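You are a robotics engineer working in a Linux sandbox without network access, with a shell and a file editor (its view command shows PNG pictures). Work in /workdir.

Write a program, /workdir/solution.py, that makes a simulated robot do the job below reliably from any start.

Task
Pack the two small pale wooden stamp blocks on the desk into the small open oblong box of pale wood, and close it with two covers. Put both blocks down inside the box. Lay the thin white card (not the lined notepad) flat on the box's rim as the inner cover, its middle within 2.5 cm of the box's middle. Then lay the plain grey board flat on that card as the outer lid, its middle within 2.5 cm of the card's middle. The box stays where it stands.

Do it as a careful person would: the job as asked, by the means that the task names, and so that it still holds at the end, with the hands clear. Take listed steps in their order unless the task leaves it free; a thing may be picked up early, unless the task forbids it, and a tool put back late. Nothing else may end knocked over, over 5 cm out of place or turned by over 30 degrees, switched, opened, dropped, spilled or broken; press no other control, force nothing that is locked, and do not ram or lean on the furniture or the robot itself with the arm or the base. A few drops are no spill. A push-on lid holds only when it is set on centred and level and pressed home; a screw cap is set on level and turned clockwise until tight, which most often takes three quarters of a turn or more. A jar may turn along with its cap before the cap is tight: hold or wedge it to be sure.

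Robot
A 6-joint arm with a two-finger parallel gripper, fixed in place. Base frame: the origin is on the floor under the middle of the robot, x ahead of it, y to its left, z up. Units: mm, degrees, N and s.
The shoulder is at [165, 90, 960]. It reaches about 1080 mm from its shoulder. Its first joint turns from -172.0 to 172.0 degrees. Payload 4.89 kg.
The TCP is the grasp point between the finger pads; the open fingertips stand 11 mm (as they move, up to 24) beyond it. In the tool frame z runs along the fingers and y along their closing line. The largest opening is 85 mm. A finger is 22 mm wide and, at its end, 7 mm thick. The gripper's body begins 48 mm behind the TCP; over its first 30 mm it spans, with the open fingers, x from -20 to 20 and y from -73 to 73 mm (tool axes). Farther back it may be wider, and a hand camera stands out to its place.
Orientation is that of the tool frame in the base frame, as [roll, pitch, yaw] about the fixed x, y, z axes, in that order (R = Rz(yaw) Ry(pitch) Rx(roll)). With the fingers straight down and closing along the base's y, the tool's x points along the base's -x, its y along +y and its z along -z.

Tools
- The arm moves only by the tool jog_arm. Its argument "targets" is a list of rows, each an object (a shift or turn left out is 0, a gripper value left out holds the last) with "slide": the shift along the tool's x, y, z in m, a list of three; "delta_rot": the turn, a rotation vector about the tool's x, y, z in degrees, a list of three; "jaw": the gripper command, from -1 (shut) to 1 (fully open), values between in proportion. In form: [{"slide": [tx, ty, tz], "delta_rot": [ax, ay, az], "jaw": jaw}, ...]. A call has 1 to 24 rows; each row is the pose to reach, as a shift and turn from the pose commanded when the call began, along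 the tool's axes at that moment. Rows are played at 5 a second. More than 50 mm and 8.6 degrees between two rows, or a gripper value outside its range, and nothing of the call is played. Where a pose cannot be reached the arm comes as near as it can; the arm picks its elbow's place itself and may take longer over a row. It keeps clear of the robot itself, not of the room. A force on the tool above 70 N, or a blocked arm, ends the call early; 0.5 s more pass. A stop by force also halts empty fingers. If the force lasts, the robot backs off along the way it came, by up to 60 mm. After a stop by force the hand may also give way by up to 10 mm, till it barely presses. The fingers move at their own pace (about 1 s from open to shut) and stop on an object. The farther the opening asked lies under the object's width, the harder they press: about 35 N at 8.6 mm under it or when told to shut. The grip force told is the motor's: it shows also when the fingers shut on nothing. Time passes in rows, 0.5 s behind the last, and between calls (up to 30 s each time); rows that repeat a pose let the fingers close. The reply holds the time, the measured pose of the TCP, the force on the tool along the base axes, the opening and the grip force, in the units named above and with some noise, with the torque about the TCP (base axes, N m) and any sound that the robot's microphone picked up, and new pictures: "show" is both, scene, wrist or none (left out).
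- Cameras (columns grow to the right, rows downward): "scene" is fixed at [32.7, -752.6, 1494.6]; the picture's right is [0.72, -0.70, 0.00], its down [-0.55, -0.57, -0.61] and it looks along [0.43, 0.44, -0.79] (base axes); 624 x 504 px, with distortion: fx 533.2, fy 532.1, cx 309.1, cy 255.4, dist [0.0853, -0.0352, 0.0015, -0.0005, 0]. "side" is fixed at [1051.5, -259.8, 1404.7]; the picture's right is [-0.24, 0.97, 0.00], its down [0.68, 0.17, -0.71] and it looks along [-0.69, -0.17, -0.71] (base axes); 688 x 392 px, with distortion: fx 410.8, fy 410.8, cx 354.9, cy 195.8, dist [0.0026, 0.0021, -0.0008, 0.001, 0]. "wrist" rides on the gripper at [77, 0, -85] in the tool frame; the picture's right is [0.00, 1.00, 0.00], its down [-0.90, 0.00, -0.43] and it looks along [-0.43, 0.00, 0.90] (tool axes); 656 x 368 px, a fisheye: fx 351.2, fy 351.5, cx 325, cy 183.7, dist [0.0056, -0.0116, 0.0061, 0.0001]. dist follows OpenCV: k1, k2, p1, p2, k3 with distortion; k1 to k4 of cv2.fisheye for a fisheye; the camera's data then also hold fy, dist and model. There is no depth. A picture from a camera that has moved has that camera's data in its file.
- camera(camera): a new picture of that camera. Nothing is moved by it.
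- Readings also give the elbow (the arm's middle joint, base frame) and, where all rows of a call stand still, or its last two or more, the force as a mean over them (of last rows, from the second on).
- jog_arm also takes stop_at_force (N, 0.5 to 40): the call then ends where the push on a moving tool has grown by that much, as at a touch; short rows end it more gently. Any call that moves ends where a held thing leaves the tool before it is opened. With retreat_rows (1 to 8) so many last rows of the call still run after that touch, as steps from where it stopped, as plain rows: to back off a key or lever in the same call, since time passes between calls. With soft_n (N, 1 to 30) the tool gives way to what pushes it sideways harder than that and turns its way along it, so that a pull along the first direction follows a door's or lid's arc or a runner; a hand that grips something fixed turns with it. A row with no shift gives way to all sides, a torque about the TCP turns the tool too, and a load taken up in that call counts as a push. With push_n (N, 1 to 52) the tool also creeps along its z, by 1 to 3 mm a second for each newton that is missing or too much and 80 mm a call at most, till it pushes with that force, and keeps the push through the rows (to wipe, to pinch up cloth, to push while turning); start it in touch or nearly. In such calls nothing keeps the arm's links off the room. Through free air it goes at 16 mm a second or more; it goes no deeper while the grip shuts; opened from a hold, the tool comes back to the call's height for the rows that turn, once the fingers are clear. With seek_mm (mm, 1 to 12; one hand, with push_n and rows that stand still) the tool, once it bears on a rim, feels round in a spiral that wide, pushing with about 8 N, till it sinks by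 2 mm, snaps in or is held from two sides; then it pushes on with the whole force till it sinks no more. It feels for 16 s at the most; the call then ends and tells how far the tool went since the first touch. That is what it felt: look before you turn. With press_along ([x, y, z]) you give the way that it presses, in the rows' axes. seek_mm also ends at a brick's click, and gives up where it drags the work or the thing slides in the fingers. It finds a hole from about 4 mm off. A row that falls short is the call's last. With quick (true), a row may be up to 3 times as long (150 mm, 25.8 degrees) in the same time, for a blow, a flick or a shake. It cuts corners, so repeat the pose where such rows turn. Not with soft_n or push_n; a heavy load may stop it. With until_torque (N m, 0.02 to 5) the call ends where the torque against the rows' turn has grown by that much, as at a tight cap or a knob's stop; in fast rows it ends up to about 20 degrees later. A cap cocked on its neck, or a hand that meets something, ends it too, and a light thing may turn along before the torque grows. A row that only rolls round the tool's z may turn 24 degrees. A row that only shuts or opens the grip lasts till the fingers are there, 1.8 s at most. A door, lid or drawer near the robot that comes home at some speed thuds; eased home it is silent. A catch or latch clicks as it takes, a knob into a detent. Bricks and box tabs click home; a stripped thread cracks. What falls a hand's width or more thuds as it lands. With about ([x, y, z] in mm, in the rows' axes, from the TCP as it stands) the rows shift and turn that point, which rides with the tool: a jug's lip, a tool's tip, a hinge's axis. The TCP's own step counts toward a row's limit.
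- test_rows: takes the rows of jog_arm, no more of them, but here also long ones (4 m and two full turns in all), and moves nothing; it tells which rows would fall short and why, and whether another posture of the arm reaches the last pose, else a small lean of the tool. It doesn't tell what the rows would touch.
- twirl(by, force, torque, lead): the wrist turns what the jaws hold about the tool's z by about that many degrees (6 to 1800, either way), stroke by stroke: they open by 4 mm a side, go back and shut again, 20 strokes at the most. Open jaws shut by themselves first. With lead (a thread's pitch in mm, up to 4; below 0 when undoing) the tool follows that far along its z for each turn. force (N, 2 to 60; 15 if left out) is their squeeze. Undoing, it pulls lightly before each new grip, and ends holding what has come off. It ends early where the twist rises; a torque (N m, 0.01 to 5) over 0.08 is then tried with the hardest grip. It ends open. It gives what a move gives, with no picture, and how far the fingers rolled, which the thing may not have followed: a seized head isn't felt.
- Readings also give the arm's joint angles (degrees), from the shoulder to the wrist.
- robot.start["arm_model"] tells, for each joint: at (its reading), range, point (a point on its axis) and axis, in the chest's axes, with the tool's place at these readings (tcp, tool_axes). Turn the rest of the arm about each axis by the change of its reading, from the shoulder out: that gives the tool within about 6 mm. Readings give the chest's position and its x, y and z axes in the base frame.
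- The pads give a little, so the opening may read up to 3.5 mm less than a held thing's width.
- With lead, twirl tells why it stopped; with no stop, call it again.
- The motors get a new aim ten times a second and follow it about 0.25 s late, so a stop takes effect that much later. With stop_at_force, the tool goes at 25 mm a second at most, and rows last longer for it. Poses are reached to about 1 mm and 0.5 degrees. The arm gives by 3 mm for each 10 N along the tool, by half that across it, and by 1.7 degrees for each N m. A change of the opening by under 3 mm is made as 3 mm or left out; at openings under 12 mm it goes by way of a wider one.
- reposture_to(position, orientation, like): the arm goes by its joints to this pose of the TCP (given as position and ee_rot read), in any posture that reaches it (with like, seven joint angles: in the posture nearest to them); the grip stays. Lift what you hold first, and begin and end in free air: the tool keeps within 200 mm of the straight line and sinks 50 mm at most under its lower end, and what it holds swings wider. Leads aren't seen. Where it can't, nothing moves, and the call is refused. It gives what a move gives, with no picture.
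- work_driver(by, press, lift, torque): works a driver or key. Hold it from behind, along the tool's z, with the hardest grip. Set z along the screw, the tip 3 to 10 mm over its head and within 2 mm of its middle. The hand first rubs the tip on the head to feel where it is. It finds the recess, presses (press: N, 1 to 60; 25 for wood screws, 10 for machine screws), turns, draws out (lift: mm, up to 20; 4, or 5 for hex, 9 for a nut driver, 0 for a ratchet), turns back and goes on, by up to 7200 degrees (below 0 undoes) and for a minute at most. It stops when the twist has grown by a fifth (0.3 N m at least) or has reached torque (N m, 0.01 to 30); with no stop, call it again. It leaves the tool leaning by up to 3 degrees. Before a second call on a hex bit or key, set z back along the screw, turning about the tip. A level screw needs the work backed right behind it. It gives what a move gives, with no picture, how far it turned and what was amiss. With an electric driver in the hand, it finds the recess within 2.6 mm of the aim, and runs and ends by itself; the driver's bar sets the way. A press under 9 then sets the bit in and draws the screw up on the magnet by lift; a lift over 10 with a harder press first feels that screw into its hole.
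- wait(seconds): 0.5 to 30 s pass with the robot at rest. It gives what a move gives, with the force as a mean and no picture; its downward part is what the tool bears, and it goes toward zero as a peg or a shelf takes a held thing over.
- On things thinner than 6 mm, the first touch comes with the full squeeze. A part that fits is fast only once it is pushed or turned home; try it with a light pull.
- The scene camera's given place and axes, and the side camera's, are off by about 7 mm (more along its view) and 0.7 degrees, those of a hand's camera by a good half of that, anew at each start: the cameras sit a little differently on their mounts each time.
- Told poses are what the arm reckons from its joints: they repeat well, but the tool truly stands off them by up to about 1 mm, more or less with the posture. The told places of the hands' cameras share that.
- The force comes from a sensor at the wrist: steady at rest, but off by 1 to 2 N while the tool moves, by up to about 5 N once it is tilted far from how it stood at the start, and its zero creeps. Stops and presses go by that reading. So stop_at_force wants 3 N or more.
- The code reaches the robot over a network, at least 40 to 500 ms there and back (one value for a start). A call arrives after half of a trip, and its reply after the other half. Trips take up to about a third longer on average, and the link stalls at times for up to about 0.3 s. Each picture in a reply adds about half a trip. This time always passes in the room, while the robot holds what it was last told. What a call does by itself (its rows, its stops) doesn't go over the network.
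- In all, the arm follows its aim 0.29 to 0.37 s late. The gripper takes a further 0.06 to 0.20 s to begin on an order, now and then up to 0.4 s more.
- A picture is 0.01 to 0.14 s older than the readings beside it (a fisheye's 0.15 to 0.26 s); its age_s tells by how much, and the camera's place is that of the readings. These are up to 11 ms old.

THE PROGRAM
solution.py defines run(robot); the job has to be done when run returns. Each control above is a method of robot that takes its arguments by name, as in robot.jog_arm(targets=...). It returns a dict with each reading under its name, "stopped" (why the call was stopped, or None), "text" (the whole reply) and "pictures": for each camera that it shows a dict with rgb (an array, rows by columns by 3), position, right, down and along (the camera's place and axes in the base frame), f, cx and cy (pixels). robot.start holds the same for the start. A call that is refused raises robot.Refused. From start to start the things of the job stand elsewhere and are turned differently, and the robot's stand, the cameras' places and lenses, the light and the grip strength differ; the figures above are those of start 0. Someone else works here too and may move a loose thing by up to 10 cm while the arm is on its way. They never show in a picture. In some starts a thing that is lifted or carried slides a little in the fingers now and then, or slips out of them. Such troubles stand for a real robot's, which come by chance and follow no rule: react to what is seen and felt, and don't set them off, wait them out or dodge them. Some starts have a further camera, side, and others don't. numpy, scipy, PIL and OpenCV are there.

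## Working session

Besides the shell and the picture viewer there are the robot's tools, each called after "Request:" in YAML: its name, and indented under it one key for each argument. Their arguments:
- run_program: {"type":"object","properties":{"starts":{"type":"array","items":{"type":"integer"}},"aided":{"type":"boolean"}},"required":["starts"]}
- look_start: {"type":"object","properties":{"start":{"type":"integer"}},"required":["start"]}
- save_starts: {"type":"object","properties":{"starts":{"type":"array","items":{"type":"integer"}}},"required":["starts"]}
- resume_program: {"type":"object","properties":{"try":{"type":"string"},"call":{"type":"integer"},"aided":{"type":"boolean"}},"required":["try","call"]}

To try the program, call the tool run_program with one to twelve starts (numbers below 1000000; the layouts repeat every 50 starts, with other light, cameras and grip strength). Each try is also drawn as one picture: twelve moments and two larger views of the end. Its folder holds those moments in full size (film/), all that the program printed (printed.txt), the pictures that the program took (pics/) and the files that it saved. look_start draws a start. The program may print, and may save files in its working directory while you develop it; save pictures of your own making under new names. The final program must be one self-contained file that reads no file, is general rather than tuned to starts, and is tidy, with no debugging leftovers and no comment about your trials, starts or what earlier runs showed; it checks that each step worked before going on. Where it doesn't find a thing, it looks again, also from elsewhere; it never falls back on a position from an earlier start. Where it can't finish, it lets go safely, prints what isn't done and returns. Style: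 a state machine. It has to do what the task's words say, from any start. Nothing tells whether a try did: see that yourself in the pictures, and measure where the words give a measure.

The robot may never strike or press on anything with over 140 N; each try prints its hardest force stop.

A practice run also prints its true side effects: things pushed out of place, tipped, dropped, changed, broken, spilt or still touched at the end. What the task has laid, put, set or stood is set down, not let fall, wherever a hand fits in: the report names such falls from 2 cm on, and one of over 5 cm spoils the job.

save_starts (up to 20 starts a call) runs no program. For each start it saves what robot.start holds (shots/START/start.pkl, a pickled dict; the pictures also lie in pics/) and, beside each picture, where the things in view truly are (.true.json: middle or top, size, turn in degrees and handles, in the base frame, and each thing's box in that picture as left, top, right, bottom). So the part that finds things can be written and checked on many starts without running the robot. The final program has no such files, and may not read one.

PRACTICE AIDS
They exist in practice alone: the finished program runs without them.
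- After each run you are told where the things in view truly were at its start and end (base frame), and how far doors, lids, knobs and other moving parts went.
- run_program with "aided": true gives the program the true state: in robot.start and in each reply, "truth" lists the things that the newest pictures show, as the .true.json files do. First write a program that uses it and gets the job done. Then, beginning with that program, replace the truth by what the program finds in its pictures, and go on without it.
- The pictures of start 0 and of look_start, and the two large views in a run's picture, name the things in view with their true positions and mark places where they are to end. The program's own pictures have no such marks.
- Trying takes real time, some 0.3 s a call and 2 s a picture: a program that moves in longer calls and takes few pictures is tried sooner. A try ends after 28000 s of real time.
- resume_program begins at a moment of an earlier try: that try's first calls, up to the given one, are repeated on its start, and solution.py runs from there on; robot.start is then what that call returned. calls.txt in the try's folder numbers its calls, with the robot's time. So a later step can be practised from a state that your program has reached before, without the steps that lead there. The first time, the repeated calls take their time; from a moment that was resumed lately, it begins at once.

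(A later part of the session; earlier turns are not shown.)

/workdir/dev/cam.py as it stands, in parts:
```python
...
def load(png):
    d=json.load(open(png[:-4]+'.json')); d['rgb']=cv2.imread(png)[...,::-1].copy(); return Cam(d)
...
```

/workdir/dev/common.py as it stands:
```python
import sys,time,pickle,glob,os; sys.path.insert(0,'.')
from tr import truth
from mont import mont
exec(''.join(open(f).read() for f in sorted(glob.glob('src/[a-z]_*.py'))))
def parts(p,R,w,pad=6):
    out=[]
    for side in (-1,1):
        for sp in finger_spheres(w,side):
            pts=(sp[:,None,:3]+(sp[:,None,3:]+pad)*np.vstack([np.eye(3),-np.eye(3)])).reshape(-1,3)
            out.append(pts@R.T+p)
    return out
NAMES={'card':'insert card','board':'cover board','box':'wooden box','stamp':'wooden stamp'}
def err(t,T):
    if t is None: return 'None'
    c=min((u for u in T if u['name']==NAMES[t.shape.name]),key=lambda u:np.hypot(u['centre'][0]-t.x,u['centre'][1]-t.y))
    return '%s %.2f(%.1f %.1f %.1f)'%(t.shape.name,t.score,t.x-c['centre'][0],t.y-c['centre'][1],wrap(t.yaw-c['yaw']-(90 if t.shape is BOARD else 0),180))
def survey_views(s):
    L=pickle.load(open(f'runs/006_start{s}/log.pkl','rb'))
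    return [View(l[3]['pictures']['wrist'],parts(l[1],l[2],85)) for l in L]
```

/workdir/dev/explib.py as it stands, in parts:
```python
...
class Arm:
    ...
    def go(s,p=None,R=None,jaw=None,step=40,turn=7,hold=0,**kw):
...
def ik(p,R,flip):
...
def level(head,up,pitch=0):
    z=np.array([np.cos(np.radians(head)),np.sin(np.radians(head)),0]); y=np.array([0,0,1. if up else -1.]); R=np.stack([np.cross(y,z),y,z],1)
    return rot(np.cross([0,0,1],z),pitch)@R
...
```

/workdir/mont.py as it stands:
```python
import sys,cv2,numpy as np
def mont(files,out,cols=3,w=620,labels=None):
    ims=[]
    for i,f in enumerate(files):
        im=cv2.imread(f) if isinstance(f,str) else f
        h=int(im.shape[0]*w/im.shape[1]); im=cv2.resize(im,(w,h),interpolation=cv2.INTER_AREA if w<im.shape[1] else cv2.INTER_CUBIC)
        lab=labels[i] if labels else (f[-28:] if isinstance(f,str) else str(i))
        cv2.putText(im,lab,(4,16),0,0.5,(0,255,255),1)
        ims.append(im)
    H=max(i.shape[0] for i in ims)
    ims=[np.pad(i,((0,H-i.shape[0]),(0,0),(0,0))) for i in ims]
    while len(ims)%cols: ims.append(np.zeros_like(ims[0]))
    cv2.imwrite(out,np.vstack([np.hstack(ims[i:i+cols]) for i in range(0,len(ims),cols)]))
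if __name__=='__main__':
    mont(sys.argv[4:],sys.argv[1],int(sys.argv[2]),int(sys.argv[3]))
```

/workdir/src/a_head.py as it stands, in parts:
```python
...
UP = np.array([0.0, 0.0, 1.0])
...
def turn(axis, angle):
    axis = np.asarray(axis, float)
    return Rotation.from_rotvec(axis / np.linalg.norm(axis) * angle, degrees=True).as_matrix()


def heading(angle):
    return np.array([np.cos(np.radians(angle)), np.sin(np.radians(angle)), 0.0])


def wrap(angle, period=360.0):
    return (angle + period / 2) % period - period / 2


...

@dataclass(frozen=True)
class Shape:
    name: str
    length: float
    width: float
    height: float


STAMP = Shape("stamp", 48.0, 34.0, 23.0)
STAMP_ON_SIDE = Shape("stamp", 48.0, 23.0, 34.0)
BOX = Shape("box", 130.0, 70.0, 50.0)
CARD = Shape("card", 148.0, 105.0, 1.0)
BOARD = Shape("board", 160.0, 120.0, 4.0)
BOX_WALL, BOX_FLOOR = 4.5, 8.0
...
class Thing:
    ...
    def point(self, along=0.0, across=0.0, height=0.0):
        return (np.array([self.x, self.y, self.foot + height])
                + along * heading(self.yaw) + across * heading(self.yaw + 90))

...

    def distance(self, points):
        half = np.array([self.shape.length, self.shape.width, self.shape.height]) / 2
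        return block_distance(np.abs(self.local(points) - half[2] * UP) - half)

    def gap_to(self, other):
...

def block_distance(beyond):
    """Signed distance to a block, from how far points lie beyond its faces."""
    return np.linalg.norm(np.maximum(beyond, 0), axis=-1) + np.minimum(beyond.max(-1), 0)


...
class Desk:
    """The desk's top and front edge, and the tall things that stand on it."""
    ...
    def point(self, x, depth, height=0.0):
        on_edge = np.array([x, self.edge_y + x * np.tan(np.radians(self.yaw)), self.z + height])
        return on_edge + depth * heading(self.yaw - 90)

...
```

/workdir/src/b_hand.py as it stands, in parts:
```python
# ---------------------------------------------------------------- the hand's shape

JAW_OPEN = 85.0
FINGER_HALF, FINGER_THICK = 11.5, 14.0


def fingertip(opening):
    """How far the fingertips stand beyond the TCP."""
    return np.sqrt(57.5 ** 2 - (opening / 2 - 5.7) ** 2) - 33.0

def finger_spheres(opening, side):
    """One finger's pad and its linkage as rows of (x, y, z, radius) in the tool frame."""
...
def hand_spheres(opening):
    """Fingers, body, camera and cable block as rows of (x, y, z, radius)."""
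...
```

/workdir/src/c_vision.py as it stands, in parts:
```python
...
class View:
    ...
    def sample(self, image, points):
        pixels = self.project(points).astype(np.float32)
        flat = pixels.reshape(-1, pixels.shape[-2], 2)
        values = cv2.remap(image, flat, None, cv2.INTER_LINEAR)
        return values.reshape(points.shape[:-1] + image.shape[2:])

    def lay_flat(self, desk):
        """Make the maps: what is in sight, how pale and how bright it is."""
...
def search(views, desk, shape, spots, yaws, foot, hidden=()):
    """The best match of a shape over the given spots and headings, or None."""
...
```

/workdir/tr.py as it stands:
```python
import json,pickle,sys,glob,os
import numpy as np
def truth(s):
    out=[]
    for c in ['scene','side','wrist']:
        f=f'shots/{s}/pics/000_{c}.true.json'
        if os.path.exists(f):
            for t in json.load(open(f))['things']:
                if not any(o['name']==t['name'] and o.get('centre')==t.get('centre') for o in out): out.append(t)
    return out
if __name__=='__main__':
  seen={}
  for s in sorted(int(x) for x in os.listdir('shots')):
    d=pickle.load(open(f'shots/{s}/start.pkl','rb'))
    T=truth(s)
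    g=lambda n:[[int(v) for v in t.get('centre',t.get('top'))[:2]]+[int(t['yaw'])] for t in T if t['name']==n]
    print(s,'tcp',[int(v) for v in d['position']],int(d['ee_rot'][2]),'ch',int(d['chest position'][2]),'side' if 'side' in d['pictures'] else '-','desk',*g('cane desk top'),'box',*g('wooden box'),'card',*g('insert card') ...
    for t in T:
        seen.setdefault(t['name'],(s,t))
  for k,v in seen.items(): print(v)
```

```bash
cd /workdir; python3 tr.py | head -40 | cut -c1-220; ls runs/006_start8 runs/006_start8/pics | head -40
```

```text
0 tcp [438, -237, 988] 179 ch 960 side desk [150, -695, 0] box [729, -439, 5] card [580, -427, 0] board [296, -533, 0] st [421, -585, 69] [602, -519, -82]
1 tcp [198, -468, 1026] -180 ch 960 side desk [50, -695, 0] box [738, -441, 5] card [403, -480, 0] board [218, -432, 0] st [311, -586, -11] [200, -543, -1]
2 tcp [148, -449, 936] -180 ch 960 side desk [150, -745, 0] box [731, -528, 5] card [528, -510, 0] board [393, -593, 0] st [565, -605, 39] [481, -652, 0]
3 tcp [14, -775, 1124] -180 ch 960 side desk [150, -745, 0] box [733, -498, 5] card [502, -468, 0] board [255, -498, 0] st [680, -604, 143] [420, -607, 150]
4 tcp [343, -422, 953] 179 ch 960 side desk [100, -745, 0] box [722, -527, 5] card [318, -565, 0] board [109, -567, 0] st [439, -564, 5] [512, -440, -156]
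5 tcp [5, -474, 937] -180 ch 960 side desk [50, -795, 0] box [695, -537, 5] card [450, -516, 0] board [130, -595, 0] st [404, -596, -105] [273, -670, -52]
6 tcp [126, -551, 1007] -180 ch 960 side desk [150, -745, 0] box [841, -527, 5] card [659, -512, 0] board [161, -517, 0] st [480, -542, -5] [282, -644, -97]
7 tcp [334, -540, 939] 180 ch 960 side desk [100, -795, 0] box [667, -577, 5] card [468, -558, 0] board [172, -558, 0] st [357, -665, 106] [478, -675, 130]
8 tcp [212, -608, 981] 180 ch 960 side desk [50, -745, 0] box [670, -529, 5] card [482, -455, 0] board [229, -499, 0] st [569, -535, 84] [423, -616, 141]
9 tcp [266, -563, 994] 179 ch 960 side desk [100, -745, 0] box [558, -606, 5] card [517, -464, 0] board [141, -524, 0] st [326, -631, 175] [312, -476, -110]
10 tcp [378, -511, 961] -180 ch 960 side desk [50, -795, 0] box [653, -539, 5] card [442, -513, 0] board [82, -534, 0] st [473, -629, -71] [211, -654, -165]
11 tcp [306, -439, 957] 180 ch 960 side desk [100, -795, 0] box [728, -573, 5] card [541, -550, 0] board [191, -578, 0] st [421, -549, 158] [212, -728, -82]
12 tcp [609, -8, 967] 180 ch 960 side desk [150, -795, 0] box [717, -560, 5] card [558, -511, 0] board [274, -604, 0] st [539, -607, 98] [423, -549, 162]
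13 tcp [168, -466, 1040] -180 ch 960 side desk [100, -795, 0] box [775, -551, 5] card [326, -673, 0] board [249, -541, 0] st [648, -590, -134] [507, -560, 156]
14 tcp [328, -402, 1019] -180 ch 960 side desk [150, -695, 0] box [714, -450, 5] card [523, -485, 0] board [199, -557, 0] st [583, -605, -164] [468, -574, 41]
15 tcp [270, -498, 987] 180 ch 960 side desk [50, -745, 0] box [699, -523, 5] card [408, -451, 0] board [139, -496, 0] st [564, -612, -174] [389, -603, 132]
16 tcp [417, -457, 971] -179 ch 959 side desk [50, -795, 0] box [619, -562, 5] card [368, -544, 0] board [179, -533, 0] st [449, -633, 176] [205, -676, 174]
17 tcp [252, -487, 970] 180 ch 959 side desk [50, -745, 0] box [622, -517, 5] card [452, -538, 0] board [114, -536, 0] st [310, -659, 99] [294, -568, -93]
18 tcp [519, -325, 985] 179 ch 959 side desk [100, -745, 0] box [610, -527, 5] card [414, -469, 0] board [274, -533, 0] st [558, -846, 90] [357, -656, -130]
19 tcp [255, -519, 1044] 180 ch 960 side desk [100, -695, 0] box [751, -466, 5] card [463, -445, 0] board [251, -443, 0] st [597, -481, 89] [270, -606, 98]
20 tcp [-48, -558, 1124] 180 ch 960 side desk [50, -795, 0] box [610, -563, 5] card [422, -515, 0] board [69, -617, 0] st [526, -685, 158] [224, -652, 154]
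21 tcp [340, -307, 956] 180 ch 960 side desk [50, -795, 0] box [521, -643, 5] card [457, -520, 0] board [52, -568, 0] st [298, -707, -54] [336, -645, -8]
22 tcp [123, -457, 934] -180 ch 960 side desk [100, -695, 0] box [561, -571, 5] card [523, -428, 0] board [162, -490, 0] st [557, -811, -125] [413, -430, 52]
23 tcp [161, -447, 1037] -180 ch 960 side desk [100, -795, 0] box [728, -569, 5] card [432, -645, 0] board [247, -519, 0] st [326, -639, 148] [598, -605, 97]
24 tcp [513, -69, 940] -180 ch 959 side desk [100, -695, 0] box [712, -462, 5] card [522, -423, 0] board [241, -478, 0] st [377, -485, -81] [405, -568, 165]
25 tcp [83, -636, 975] 180 ch 960 side desk [50, -745, 0] box [658, -521, 5] card [418, -550, 0] board [68, -523, 0] st [520, -574, 67] [265, -462, 117]
26 tcp [421, -159, 1033] -180 ch 960 side desk [150, -745, 0] box [700, -505, 5] card [522, -550, 0] board [126, -561, 0] st [381, -655, -44] [424, -446, 54]
27 tcp [440, -349, 1022] -180 ch 960 side desk [100, -745, 0] box [776, -528, 5] card [389, -530, 0] board [186, -499, 0] st [636, -543, 11] [529, -580, -165]
28 tcp [648, 201, 867] 180 ch 960 side desk [100, -795, 0] box [738, -553, 5] card [562, -561, 0] board [142, -618, 0] st [330, -660, 60] [308, -551, -76]
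29 tcp [330, -412, 1003] -180 ch 959 side desk [100, -795, 0] box [788, -557, 5] card [294, -502, 0] board [147, -662, 0] st [331, -663, 100] [595, -665, 101]
30 tcp [590, -106, 1015] 180 ch 960 side desk [100, -695, 0] box [755, -451, 5] card [434, -584, 0] board [164, -513, 0] st [354, -487, 167] [606, -469, -18]
31 tcp [477, -18, 1026] 180 ch 959 side desk [100, -695, 0] box [741, -460, 5] card [492, -501, 0] board [160, -517, 0] st [621, -582, 146] [313, -591, 11]
32 tcp [18, -473, 1044] -180 ch 959 side desk [100, -745, 0] box [754, -509, 5] card [583, -534, 0] board [136, -584, 0] st [561, -630, 167] [423, -586, -176]
33 tcp [75, -439, 913] -180 ch 959 side desk [150, -745, 0] box [696, -507, 5] card [516, -530, 0] board [277, -490, 0] st [533, -445, 60] [367, -467, 131]
34 tcp [508, -208, 1003] -179 ch 960 side desk [150, -695, 0] box [841, -452, 5] card [632, -502, 0] board [165, -500, 0] st [492, -537, -83] [319, -578, 156]
35 tcp [92, -509, 1031] -180 ch 960 side desk [100, -745, 0] box [646, -495, 5] card [390, -480, 0] board [147, -576, 0] st [342, -620, -86] [257, -588, -135]
36 tcp [473, -212, 1021] -179 ch 960 side desk [50, -745, 0] box [610, -494, 5] card [391, -502, 0] board [64, -553, 0] st [566, -659, 5] [303, -619, -115]
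37 tcp [331, -485, 988] 180 ch 960 side desk [100, -795, 0] box [780, -579, 5] card [480, -621, 0] board [288, -526, 0] st [534, -710, -89] [625, -693, 28]
38 tcp [354, -408, 975] -179 ch 960 side desk [50, -695, 0] box [627, -453, 5] card [442, -469, 0] board [240, -518, 0] st [475, -549, -29] [554, -578, 91]
39 tcp [-75, -772, 1124] 180 ch 960 side desk [100, -745, 0] box [642, -512, 5] card [356, -598, 0] board [82, -491, 0] st [533, -602, -84] [474, -621, -95]
runs/006_start8:
calls.txt
film
film.png
log.pkl
pics
printed.txt
solution.py

runs/006_start8/pics:
000_scene.json
000_scene.png
000_side.json
000_side.png
000_wrist.json
000_wrist.png
005_wrist.json
005_wrist.png
007_wrist.json
007_wrist.png
010_wrist.json
010_wrist.png
013_wrist.json
013_wrist.png
015_wrist.json
015_wrist.png
018_wrist.json
018_wrist.png
```

View /workdir/start0/pics/000_scene.png

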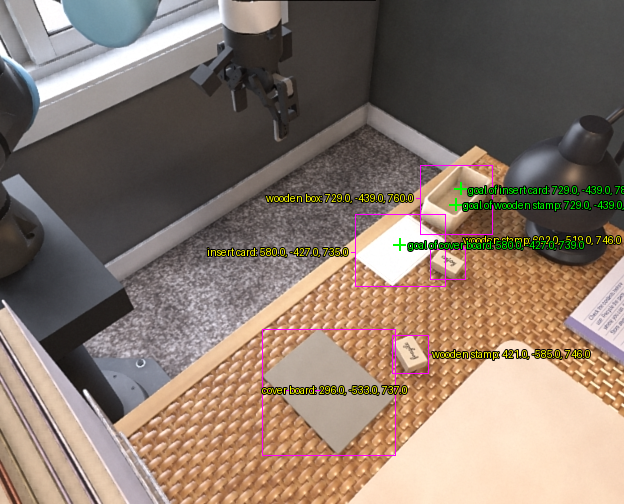

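```bash
cd /workdir; python3 mont.py v/a.png 2 656 runs/006_start8/pics/0{05,07,10,15}_wrist.png runs/006_start10/pics/0{05,07}_wrist.png; ls runs/006_start10/pics | grep wrist.png
```

```text
000_wrist.png
005_wrist.png
007_wrist.png
010_wrist.png
013_wrist.png
015_wrist.png
018_wrist.png
```

View /workdir/v/a.png

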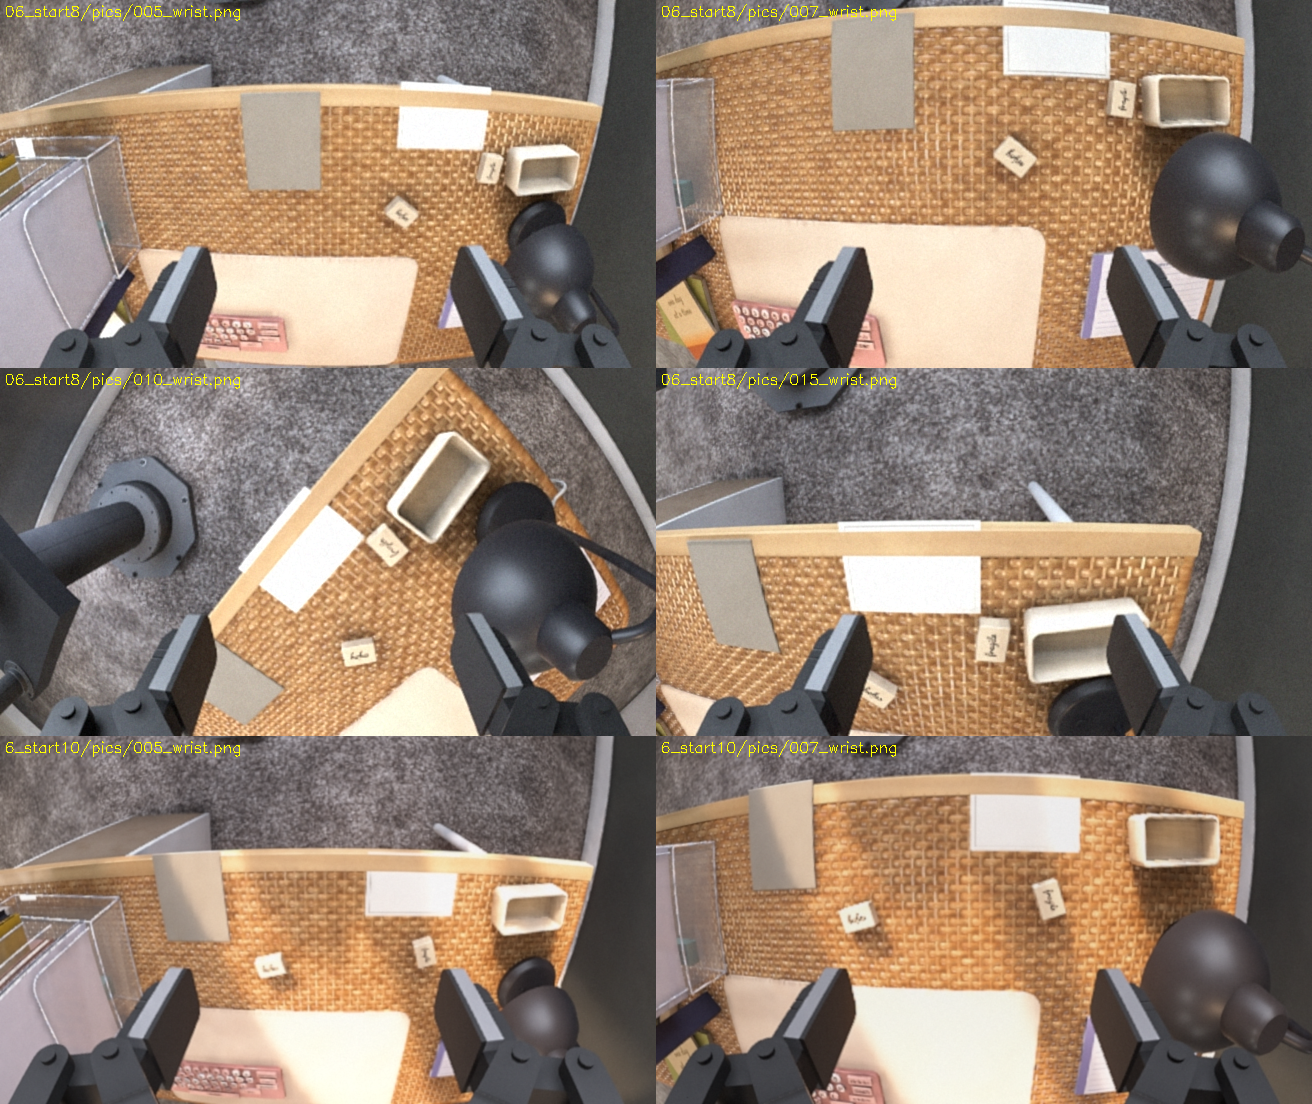

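```bash
cd /workdir; cat > dev/d2.py <<'E'
exec(open('dev/common.py').read())
ims=[]
for s in (8,10,13,22):
    V=survey_views(s)[:2]; T=truth(s); dk=[t for t in T if t['name']=='cane desk top'][0]['top']
    desk=Desk(edge_y=dk[1]+332,shade=np.array([dk[0]+586,dk[1]+101.]))
    for v in V: v.lay_flat(desk)
    area=lambda x0,x1,d0,d1,st:np.array([desk.point(x,d)[:2] for x in np.arange(x0,x1,st) for d in np.arange(d0,d1,st)])
    box=search(V,desk,BOX,area(300,900,30,300,6),np.arange(0,180,6.),desk.z)
    print(s,box,err(box,T))
    b=[t for t in T if t['name']=='wooden box'][0]['centre']
    c,r=((np.array(b[:2])-MAP_ORIGIN)/MAP_STEP).astype(int)
    for v in V:
        sl=(slice(r-80,r+80),slice(c-110,c+110))
        rgb=v.sample(v.rgb,v.cells)[sl][::-1,:,::-1].astype(np.uint8)
        hp=v.bright-cv2.GaussianBlur(v.bright,(0,0),2.0); tex=cv2.medianBlur((np.abs(hp)*1500).clip(0,255).astype(np.uint8),7)
        g=lambda m:cv2.cvtColor((m[sl][::-1]*255).clip(0,255).astype(np.uint8),cv2.COLOR_GRAY2BGR)
        ims+= [rgb,g((v.pale-0.3)/0.7),g(v.not_cane),g(tex/255)]
mont(ims,'v/a.png',4,300,labels=['']*len(ims))
E
python3 dev/d2.py
```

```text
8 Thing(shape=Shape(name='box', length=130.0, width=70.0, height=50.0), x=np.float64(726.0), y=np.float64(-665.0), yaw=np.float64(117.79631617257375), foot=735.0, score=0.7104777276251051) box 0.71(56.0 -136.0 -67.2)
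10 Thing(shape=Shape(name='box', length=130.0, width=70.0, height=50.0), x=np.float64(717.0), y=np.float64(-718.0), yaw=np.float64(109.10184191371312), foot=735.0, score=0.7052253375583225) box 0.71(64.0 -179.0 -75.9)
13 Thing(shape=Shape(name='box', length=130.0, width=70.0, height=50.0), x=np.float64(760.5), y=np.float64(-719.5), yaw=np.float64(104.20368382742625), foot=735.0, score=0.7776258420944214) box 0.78(-14.5 -168.5 -80.8)
22 Thing(shape=Shape(name='box', length=130.0, width=70.0, height=50.0), x=np.float64(565.5), y=np.float64(-568.5), yaw=np.float64(3.7963161725737566), foot=735.0, score=0.7454295420712167) box 0.75(4.5 2.5 -1.2)
```

View /workdir/v/a.png

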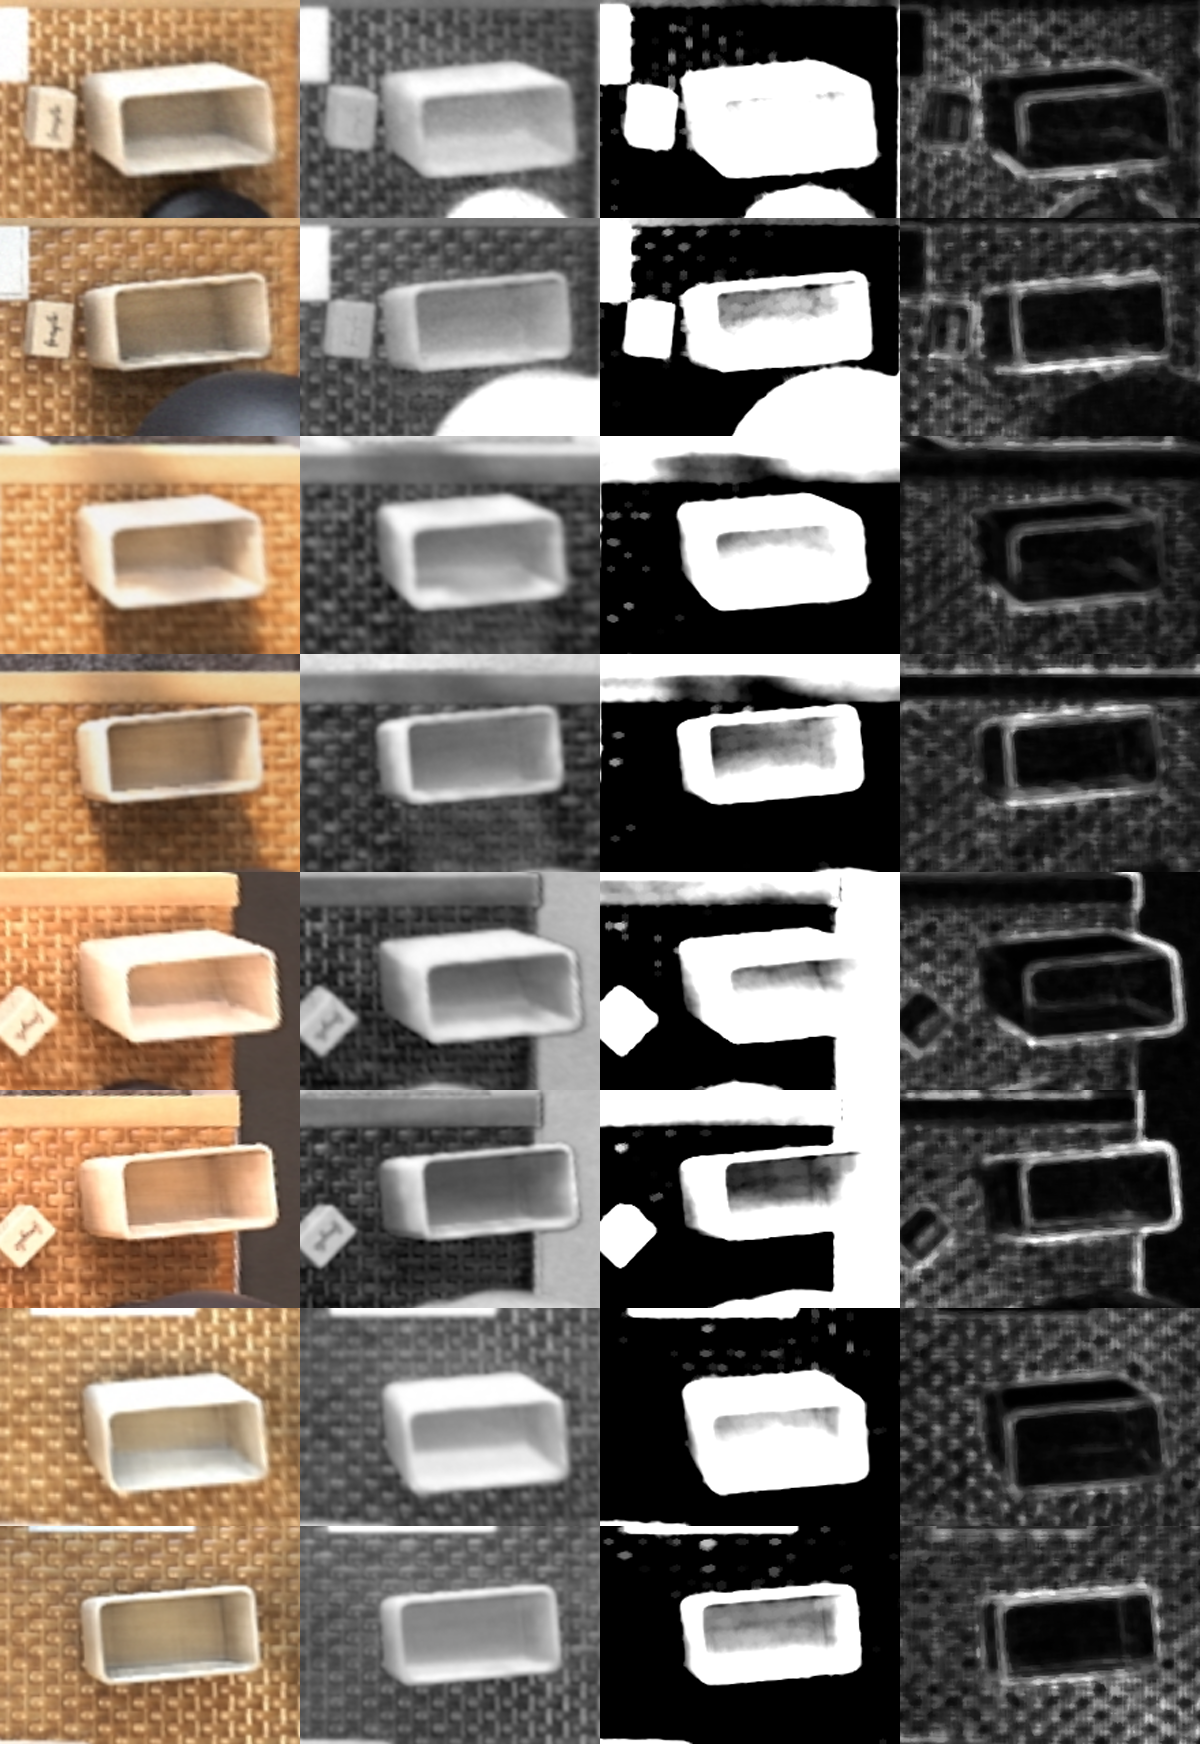

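```bash
cd /workdir; python3 - <<'E'
import pickle,json
d=pickle.load(open('shots/3/start.pkl','rb'))
print(d.keys()); print(json.dumps(d['arm_model'])); print(d['chest position'],d['chest axes'])
print({k:v for k,v in d['pictures']['wrist'].items() if k!='rgb'})
from tr import truth
print(sorted({t['name'] for s in range(40) for t in truth(s)}))
print({round(t['top'][2],1) for s in range(40) for t in truth(s) if t['name']=='cane desk top'})
print({tuple(pickle.load(open(f'shots/{s}/start.pkl','rb'))['chest position']) for s in range(12)})
E
cat runs/005_start0/printed.txt | cut -c1-260 | head -50
```

```text
dict_keys(['stopped', 'text', 't', 'position', 'ee_rot', 'ft_force', 'ft_torque', 'grip_width', 'gripper_force', 'joint angles', 'elbow', 'chest position', 'chest axes', 'pictures', 'arm_model'])
{"at": [-103.27, 41.87, 0.0, 34.89, 76.83, 89.99, -103.27], "range": [[-170.0, 170.0], [-95.0, 112.0], [0.0, 0.0], [2.0, 164.0], [-66.0, 273.0], [-170.0, 170.0], [-175.0, 175.0]], "point": [[60.0, 0.0, 0.0], [194.3, -31.7, 0.0], [194.3, -31.7, 0.0], [1.7, -277.7, 316.5], [-85.8, -649.1, 406.2], [37.8, -678.2, 406.2], [14.8, -775.7, 306.4]], "axis": [[0.0, 0.0, 1.0], [0.9733, -0.2295, 0.0], [0.0, 0.0, 0.0], [0.9733, -0.2295, 0.0], [-0.9733, 0.2295, 0.0], [0.2295, 0.9733, -0.0012], [-0.0002, -0.0012, -1.0]], "slides": [false, false, false, false, false, false, false], "tcp": [14.8, -775.9, 164.3], "tool_axes": [[-1.0, -0.0001, 0.0002], [-0.0001, 1.0, -0.0012], [-0.0002, -0.0012, -1.0]]}
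[0.0, -0.2, 960.1] [[1.0, 0.0, 0.0], [0.0, 1.0, 0.0], [0.0, 0.0, 1.0]]
{'position': array([ -61.4, -776.4, 1208.6]), 'right': array([-7.0e-04,  1.0e+00, -1.1e-03]), 'down': array([0.9031, 0.0011, 0.4295]), 'along': array([ 4.295e-01, -6.000e-04, -9.031e-01]), 'f': 351.2, 'cx': 325.0, 'cy': 183.7, 'fy': 351.5, 'dist': array([ 0.0056, -0.0116,  0.0061,  0.0001]), 'model': 'fisheye', 'age_s': 0.247}
['acrylic file sorter', 'acrylic file sorter drawer', 'book', 'cane desk top', 'cover board', 'desk lamp', 'desk lamp button', 'desk lamp shade', 'desk mat', 'file folder', 'insert card', 'journal', 'keyboard dash key', 'keyboard delete key', 'keyboard eight key', 'keyboard nine key', 'keyboard zero key', 'padded envelope', 'pen box', 'planner', 'ring binder', 'sketchbook', 'sliding window', 'small box', 'spiral notebook', 'wooden box', 'wooden stamp']
{735.0}
{(-0.1, 0.1, 960.3), (0.1, -0.1, 960.0), (0.1, 0.0, 960.0), (-0.0, 0.0, 960.0), (0.2, 0.0, 960.0), (0.1, -0.0, 960.1), (0.0, -0.0, 960.1), (-0.0, -0.1, 960.2), (0.0, -0.2, 960.1)}
[-49.5  -4.7   0.  117.7 113.   90.1 -49.4] [-49.5, -4.7, 0.0, 117.7, 113.0, 90.0, -49.5]
y depth 4 [ 400.4 -338.7  753.1] 36.4 True
   half span 24.30000000000001
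y depth 10 [ 400.3 -331.7  748.5] 36.4 True
   half span 31.30000000000001
y depth 16 [ 399.7 -331.1  741.4] 36.0 True
   half span 31.899999999999977
y depth 22 [ 400.2 -331.   736.1] 36.0 True
   half span 32.0
y depth 28 [ 400.1 -330.9  729.2] 36.0 True
   half span 32.10000000000002
y depth 34 [ 400.1 -330.3  723.6] 36.0 True
   half span 32.69999999999999
y depth 40 [ 400.  -325.1  717.7] 36.4 True
   half span 37.89999999999998
y depth 46 [ 400.  -314.3  711.7] 36.4 True
   half span 48.69999999999999
y depth 55 [ 399.9 -310.1  702.8] 36.4 True
   half span 52.89999999999998
x depth 10 [ 400.  -351.5  747.3] 36.4 True
   half span 11.5
x depth 28 [ 400.5 -351.5  729.5] 36.4 True
   half span 11.5
x depth 34 [ 400.2 -351.4  723.7] 36.4 True
   half span 11.600000000000023
x depth 40 [ 399.9 -350.2  718.5] 36.4 True
   half span 12.800000000000011
x depth 46 [ 400.1 -348.4  711.4] 36.4 True
   half span 14.600000000000023
x depth 55 [ 399.5 -347.1  702.7] 36.4 True
   half span 15.899999999999977
card [ 579.8 -455.1  754.7] 60.4 True
drag t 101.7 p [480.3, -419.8, 754.3] rot [179.7, 0.2, 89.8] F [2.2, -0.3, 4.6] T [0.05, 0.0, -0.01] w 60.8 gf 0.8 q [-58.1, 34.7, 0.0, 108.4, 143.5, 89.8, 32.2] stop None
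{'name': 'insert card', 'centre': [500.0, -397.0, 735.0], 'size': [148.0, 105.0, 1.0], 'yaw': -1.0, 'tilt': 0, 'foot_top_z': [735.0, 736.0]}
[ -23.1   27.5    0.   109.5   47.  -151.9  -90. ]
rep t 110.3 p [560.0, -299.5, 950.3] rot [89.9, 0.1, 5.0] F [-1.5, -1.7, 1.8] T [0.16, 0.06, 0.26] w 30.4 gf 0.1 q [-23.1, 27.5, 0.0, 109.5, 47.3, -152.0, -90.3] stop None
t: 110.3
position: [560.0, -299.5, 950.3]
ee_rot: [89.9, 0.1, 5.0]
ft_force: [-1.5, -1.7, 1.8]
ft_torque: [0.16, 0.06, 0.26]
grip_width: 30.4
gripper_force: 0.1
joint angles: [-23.1, 27.5, 0.0, 109.5, 47.3, -152.0, -90.3]
elbow: [244.0, -70.9, 1337.1]
chest position: [-0.1, 0.1, 960.3]
chest axes: [[1.0, 0.0, 0.0], [0.0, 1.0, 0.0], [0.0, 0.0, 1.0]]
-330 300  -60:e robot's body -70:e robot's body -80:e robot's body -90:e robot's body -100:ok -110:ok
-330 350  -60:e robot's body -70:e robot's body -80:e robot's body -90:ok -100:ok -110:e robot's body
-330 400  -60:e robot's body -70:ok -80:ok -90:ok -100:ok -110:e robot's body
```

```bash
cd /workdir; python3 - <<'E'
import re
a=open('src/a_head.py').read()
a=a.replace('''@dataclass(frozen=True)
class Shape:''','''@dataclass(frozen=True, eq=False)
class Pose:
    """A place of the TCP; the columns of axes are the tool's x, y and z."""
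    place: np.ndarray
    axes: np.ndarray

    def shifted(self, shift):
        return Pose(self.place + shift, self.axes)

    def back(self, distance):
        return self.shifted(-distance * self.axes[:, 2])

    def world(self, points):
        return points @ self.axes.T + self.place

    def local(self, points):
        return (points - self.place) @ self.axes

    def way_to(self, other):
        """The shift and the rotation vector that lead to another pose, in the tool's axes."""
        return self.local(other.place), Rotation.from_matrix(self.axes.T @ other.axes).as_rotvec(degrees=True)

    def line_to(self, other, step, twist=6.0):
        """Evenly spaced poses up to another one, at most step mm and twist degrees apart."""
        shift, spin = self.way_to(other)
        count = int(np.ceil(max(np.linalg.norm(shift) / step, np.linalg.norm(spin) / twist, 1)))
        return [Pose(self.world(shift * t), self.axes @ Rotation.from_rotvec(spin * t, degrees=True).as_matrix())
                for t in np.linspace(0, 1, count + 1)[1:]]


def hand_down(camera_heading, lean=0.0):
    """Tool axes with the fingers down; a positive lean tips the hand toward its camera."""
    x = heading(camera_heading)
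    return turn(np.cross(UP, x), lean) @ np.column_stack([x, np.cross(x, UP), -UP])


def hand_level(finger_heading, pitch=0.0):
    """Tool axes with one finger above the other; a positive pitch points them downward."""
    z = heading(finger_heading)
    return turn(np.cross(UP, z), pitch) @ np.column_stack([np.cross(UP, z), UP, z])


@dataclass(frozen=True)
class Shape:''')
a=a.replace('''    def distance(self, points):
        half = np.array([self.shape.length, self.shape.width, self.shape.height]) / 2
        return block_distance(np.abs(self.local(points) - half[2] * UP) - half)
''','''    def distance(self, points):
        half = np.array([self.shape.length, self.shape.width, self.shape.height]) / 2
        return block_distance(np.abs(self.local(points) - half[2] * UP) - half)
''')
a=a.replace('''def block_distance(beyond):''','''@dataclass(frozen=True)
class Pit:
    """The box as an obstacle to a hand that works inside it."""
    box: Thing

    def distance(self, points):
        local = self.box.local(points)
        to_wall = (np.array([BOX.length, BOX.width]) / 2 - BOX_WALL - np.abs(local[..., :2])).min(-1)
        return block_distance(np.stack([to_wall, local[..., 2] - BOX.height], -1))


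def block_distance(beyond):''')
open('src/a_head.py','w').write(a)

b=open('src/b_hand.py').read()
b=b.replace("# ---------------------------------------------------------------- the hand's shape","# ---------------------------------------------------------------- the arm and its room")
b=b.replace('''FINGER_HALF, FINGER_THICK = 11.5, 14.0
''','''FINGER_HALF, FINGER_THICK = 11.5, 14.0
CAMERA = np.array([77.0, 0.0, -85.0])
SHOULDER = np.array([60.0, 0.0, 960.0])     # where the first two joints' axes meet
UPPER_ARM, FOREARM, WRIST_ASIDE, WRIST, TOOL = 425.0, 392.0, 134.0, 100.0, 242.0
JOINT_RANGES = np.array([[-165, 165], [-90, 105], [14, 158], [-55, 260], [-154, 154], [-168, 168]])
''')
b+='''

def hand_outlines(pose, opening):
    """Clouds of points whose hulls cover the fingers in the hand camera's picture."""
    star = np.vstack([np.eye(3), -np.eye(3)])
    return [pose.world((part[:, None, :3] + (part[:, None, 3:] + 3.0) * star).reshape(-1, 3))
            for side in (-1, 1) for part in finger_spheres(opening, side)]


def posture(pose, flipped):
    """The six joint angles for a pose and spheres that cover the links, or None out of reach."""
    finger = pose.axes[:, 2]
    wrist = pose.place - TOOL * finger - SHOULDER
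    with np.errstate(invalid="ignore", divide="ignore"):
        swing = np.degrees(np.arctan2(wrist[1], wrist[0]) - np.arcsin(WRIST_ASIDE / np.hypot(*wrist[:2])))
        ahead, left = heading(swing), heading(swing + 90)
        bend = np.arccos(finger @ left) * (-1 if flipped else 1)
        link = np.cross(finger, left) / np.sin(bend)
        end = wrist - WRIST * link - WRIST_ASIDE * left
        elbow = np.arccos((end @ end - UPPER_ARM ** 2 - FOREARM ** 2) / (2 * UPPER_ARM * FOREARM))
        lift = np.arctan2(end @ ahead, end[2]) - np.arctan2(FOREARM * np.sin(elbow), UPPER_ARM + FOREARM * np.cos(elbow))
        nod = wrap(np.degrees(lift + elbow - np.arctan2(link @ ahead, link[2])) - 14) + 104
        roll = np.arctan2(np.cross(pose.axes[:, 0], link) @ finger, -link @ pose.axes[:, 0])
        joints = np.array([swing, np.degrees(lift), np.degrees(elbow), nod, np.degrees(bend), np.degrees(roll)])
        if not (np.isfinite(joints).all() and (np.abs(np.sin(bend)) > 0.3)):
            return None
    crook = UPPER_ARM * (np.sin(lift) * ahead + np.cos(lift) * UP)
    middles = [crook + (end - crook) * t for t in np.linspace(0, 1, 8)]
    middles += [end + WRIST_ASIDE * left * t for t in (0.5, 1)] + [wrist + finger * z for z in (0, 50)]
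    return joints, np.column_stack([np.array(middles) + SHOULDER, [65] + [55] * 7 + [62, 62, 62, 45]])


def tool_axes(joints):
    swing, lift, elbow, nod, bend, roll = joints
    left = heading(swing + 90)
    link = turn(left, lift + elbow + 90 - nod) @ UP
    finger = turn(link, -bend) @ left
    x = turn(finger, roll) @ -link
    return np.column_stack([x, np.cross(finger, x), finger])


class Room:
    """What the arm has to keep clear of, with its jaws at some opening and a load in them."""

    def __init__(self, obstacles, opening, load=None, flipped=False):
        self.obstacles, self.flipped = list(obstacles), flipped
        self.spheres = hand_spheres(opening)
        if load is not None:
            self.spheres = np.vstack([self.spheres, np.column_stack([load, np.zeros(len(load))])])

    def clearance(self, *poses):
        """The least gap to any obstacle over the poses; minus infinity where the arm cannot go."""
        least = np.inf
        for pose in poses:
            joints, links = posture(pose, self.flipped) or (None, None)
            if joints is None or (joints < JOINT_RANGES[:, 0]).any() or (joints > JOINT_RANGES[:, 1]).any():
                return -np.inf
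            if self.flipped and links[-2, 0] < SHOULDER[0] + 290:
                return -np.inf      # the wrist would meet the robot's body
            middles = np.vstack([pose.world(self.spheres[:, :3]), links[:, :3]])
            radii = np.concatenate([self.spheres[:, 3], links[:, 3]])
            least = min(least, *((obstacle.distance(middles) - radii).min() for obstacle in self.obstacles))
        return least

    def swing(self, start, goal, step):
        """A straight way on which the wrist's joints turn evenly, and so stay in their ranges."""
        ends = [posture(pose, self.flipped)[0] for pose in (start, goal)]
        turns = [Rotation.from_matrix(tool_axes(ends[0] + (ends[1] - ends[0]) * t)) for t in np.linspace(0, 1, 13)]
        widest = max((one.inv() * two).magnitude() for one, two in zip(turns, turns[1:]))
        count = int(np.ceil(max(np.linalg.norm(goal.place - start.place) / step, np.degrees(widest) * 12 / 7.5, 1)))
        return [Pose(start.place + (goal.place - start.place) * t, tool_axes(ends[0] + (ends[1] - ends[0]) * t))
                for t in np.linspace(0, 1, count + 1)[1:]]

    def route(self, start, goal, toward_robot, step):
        """Poses of a free way: straight if that can be, else higher up or nearer the robot."""
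        margin = min(self.clearance(start, goal) - 1.0, 10.0)
        detours = sorted(product((0, 60, 140, 240), (0, 70, 150, 260)), key=sum)
        for (rise, pull), ends in product(detours, ((1, 0), (0, 1), (1, 1))):
            detour = rise * UP + pull * toward_robot
            first, last = start.shifted(detour * ends[0]), goal.shifted(detour * ends[1])
            if self.clearance(first, last) <= margin:
                continue
            way = start.line_to(first, step)[:-1] + [first] * bool(ends[0] and rise + pull)
            way += self.swing(first, last, step) + last.line_to(goal, step)
            if self.clearance(*(near for one, two in zip([start] + way, way) for near in one.line_to(two, 15))) > margin:
                return way
        return None
'''
open('src/b_hand.py','w').write(b)
E
cat > dev/k1.py <<'E'
exec(open('dev/common.py').read())
import importlib.util
sp=importlib.util.spec_from_file_location('x','dev/explib.py'); X=importlib.util.module_from_spec(sp); sp.loader.exec_module(X)
rng=np.random.default_rng(0)
for k in range(8):
    fl=k%2
    P=Pose(np.array([rng.uniform(400,800),rng.uniform(-600,-350),850.]),hand_level(rng.uniform(-100,-60),rng.uniform(0,40)) if fl else hand_down(rng.uniform(0,360),rng.uniform(-30,30)))
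    r=posture(P,fl)
    if r is None: print('none'); continue
    print(np.round(r[0],1),np.round(np.delete(X.ik(P.place,P.axes,fl),2)-r[0],3),np.abs(tool_axes(r[0])-P.axes).max().round(6))
print(hand_down(90)-X.DOWN, hand_level(-85,10)-X.level(-85,1,10), hand_down(90,20)[:,2])
desk=Desk(edge_y=-363,sorter_x=35,shade=np.array([736,-594.]),foot=np.array([815,-620.]))
R=Room([desk],50); a=Pose(np.array([400,-600,850.]),hand_down(90)); b=Pose(np.array([730,-439,850.]),hand_down(200,10))
t=time.time(); print(R.clearance(a),R.clearance(b)); print(time.time()-t); w=R.route(a,b,np.array([0,1,0.]),40); print(len(w),time.time()-t)
E
python3 dev/k1.py
```

```text
[-59.9  45.   78.  131.4  62.1 107.5] [0. 0. 0. 0. 0. 0.] 0.0
[ -27.4   52.1   64.6  -13.3 -130.7  -61.3] [0. 0. 0. 0. 0. 0.] 0.0
[ -40.3   31.6  110.2  169.1  102.6 -157.1] [0. 0. 0. 0. 0. 0.] 0.0
[ -42.1   59.7   60.2   21.9 -118.5  -86.2] [ 0.  0. -0.  0.  0.  0.] 0.0
[-44.1  56.3  48.2 100.3  87.8  27.9] [ 0. -0.  0.  0.  0. -0.] 0.0
[-68.2  30.1 105.9  20.  -94.5 -87.8] [0. 0. 0. 0. 0. 0.] 0.0
[-44.7  62.1  36.8  77.1 109.5 140.1] [0. 0. 0. 0. 0. 0.] 0.0
[ -34.8   45.1   84.6   20.4 -126.   -78.3] [ 0.  0. -0.  0. -0.  0.] 0.0
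[[ 6.123234e-17  0.000000e+00  0.000000e+00]
 [ 0.000000e+00 -6.123234e-17  0.000000e+00]
 [ 0.000000e+00  0.000000e+00  0.000000e+00]] [[ 0.00000000e+00  1.73472348e-18  0.00000000e+00]
 [ 0.00000000e+00  0.00000000e+00  0.00000000e+00]
 [-1.73472348e-18  0.00000000e+00  0.00000000e+00]] [-2.09426937e-17 -3.42020143e-01 -9.39692621e-01]
93.83580518460553 2.7755267234081913
0.0011818408966064453
17 0.06710195541381836
```

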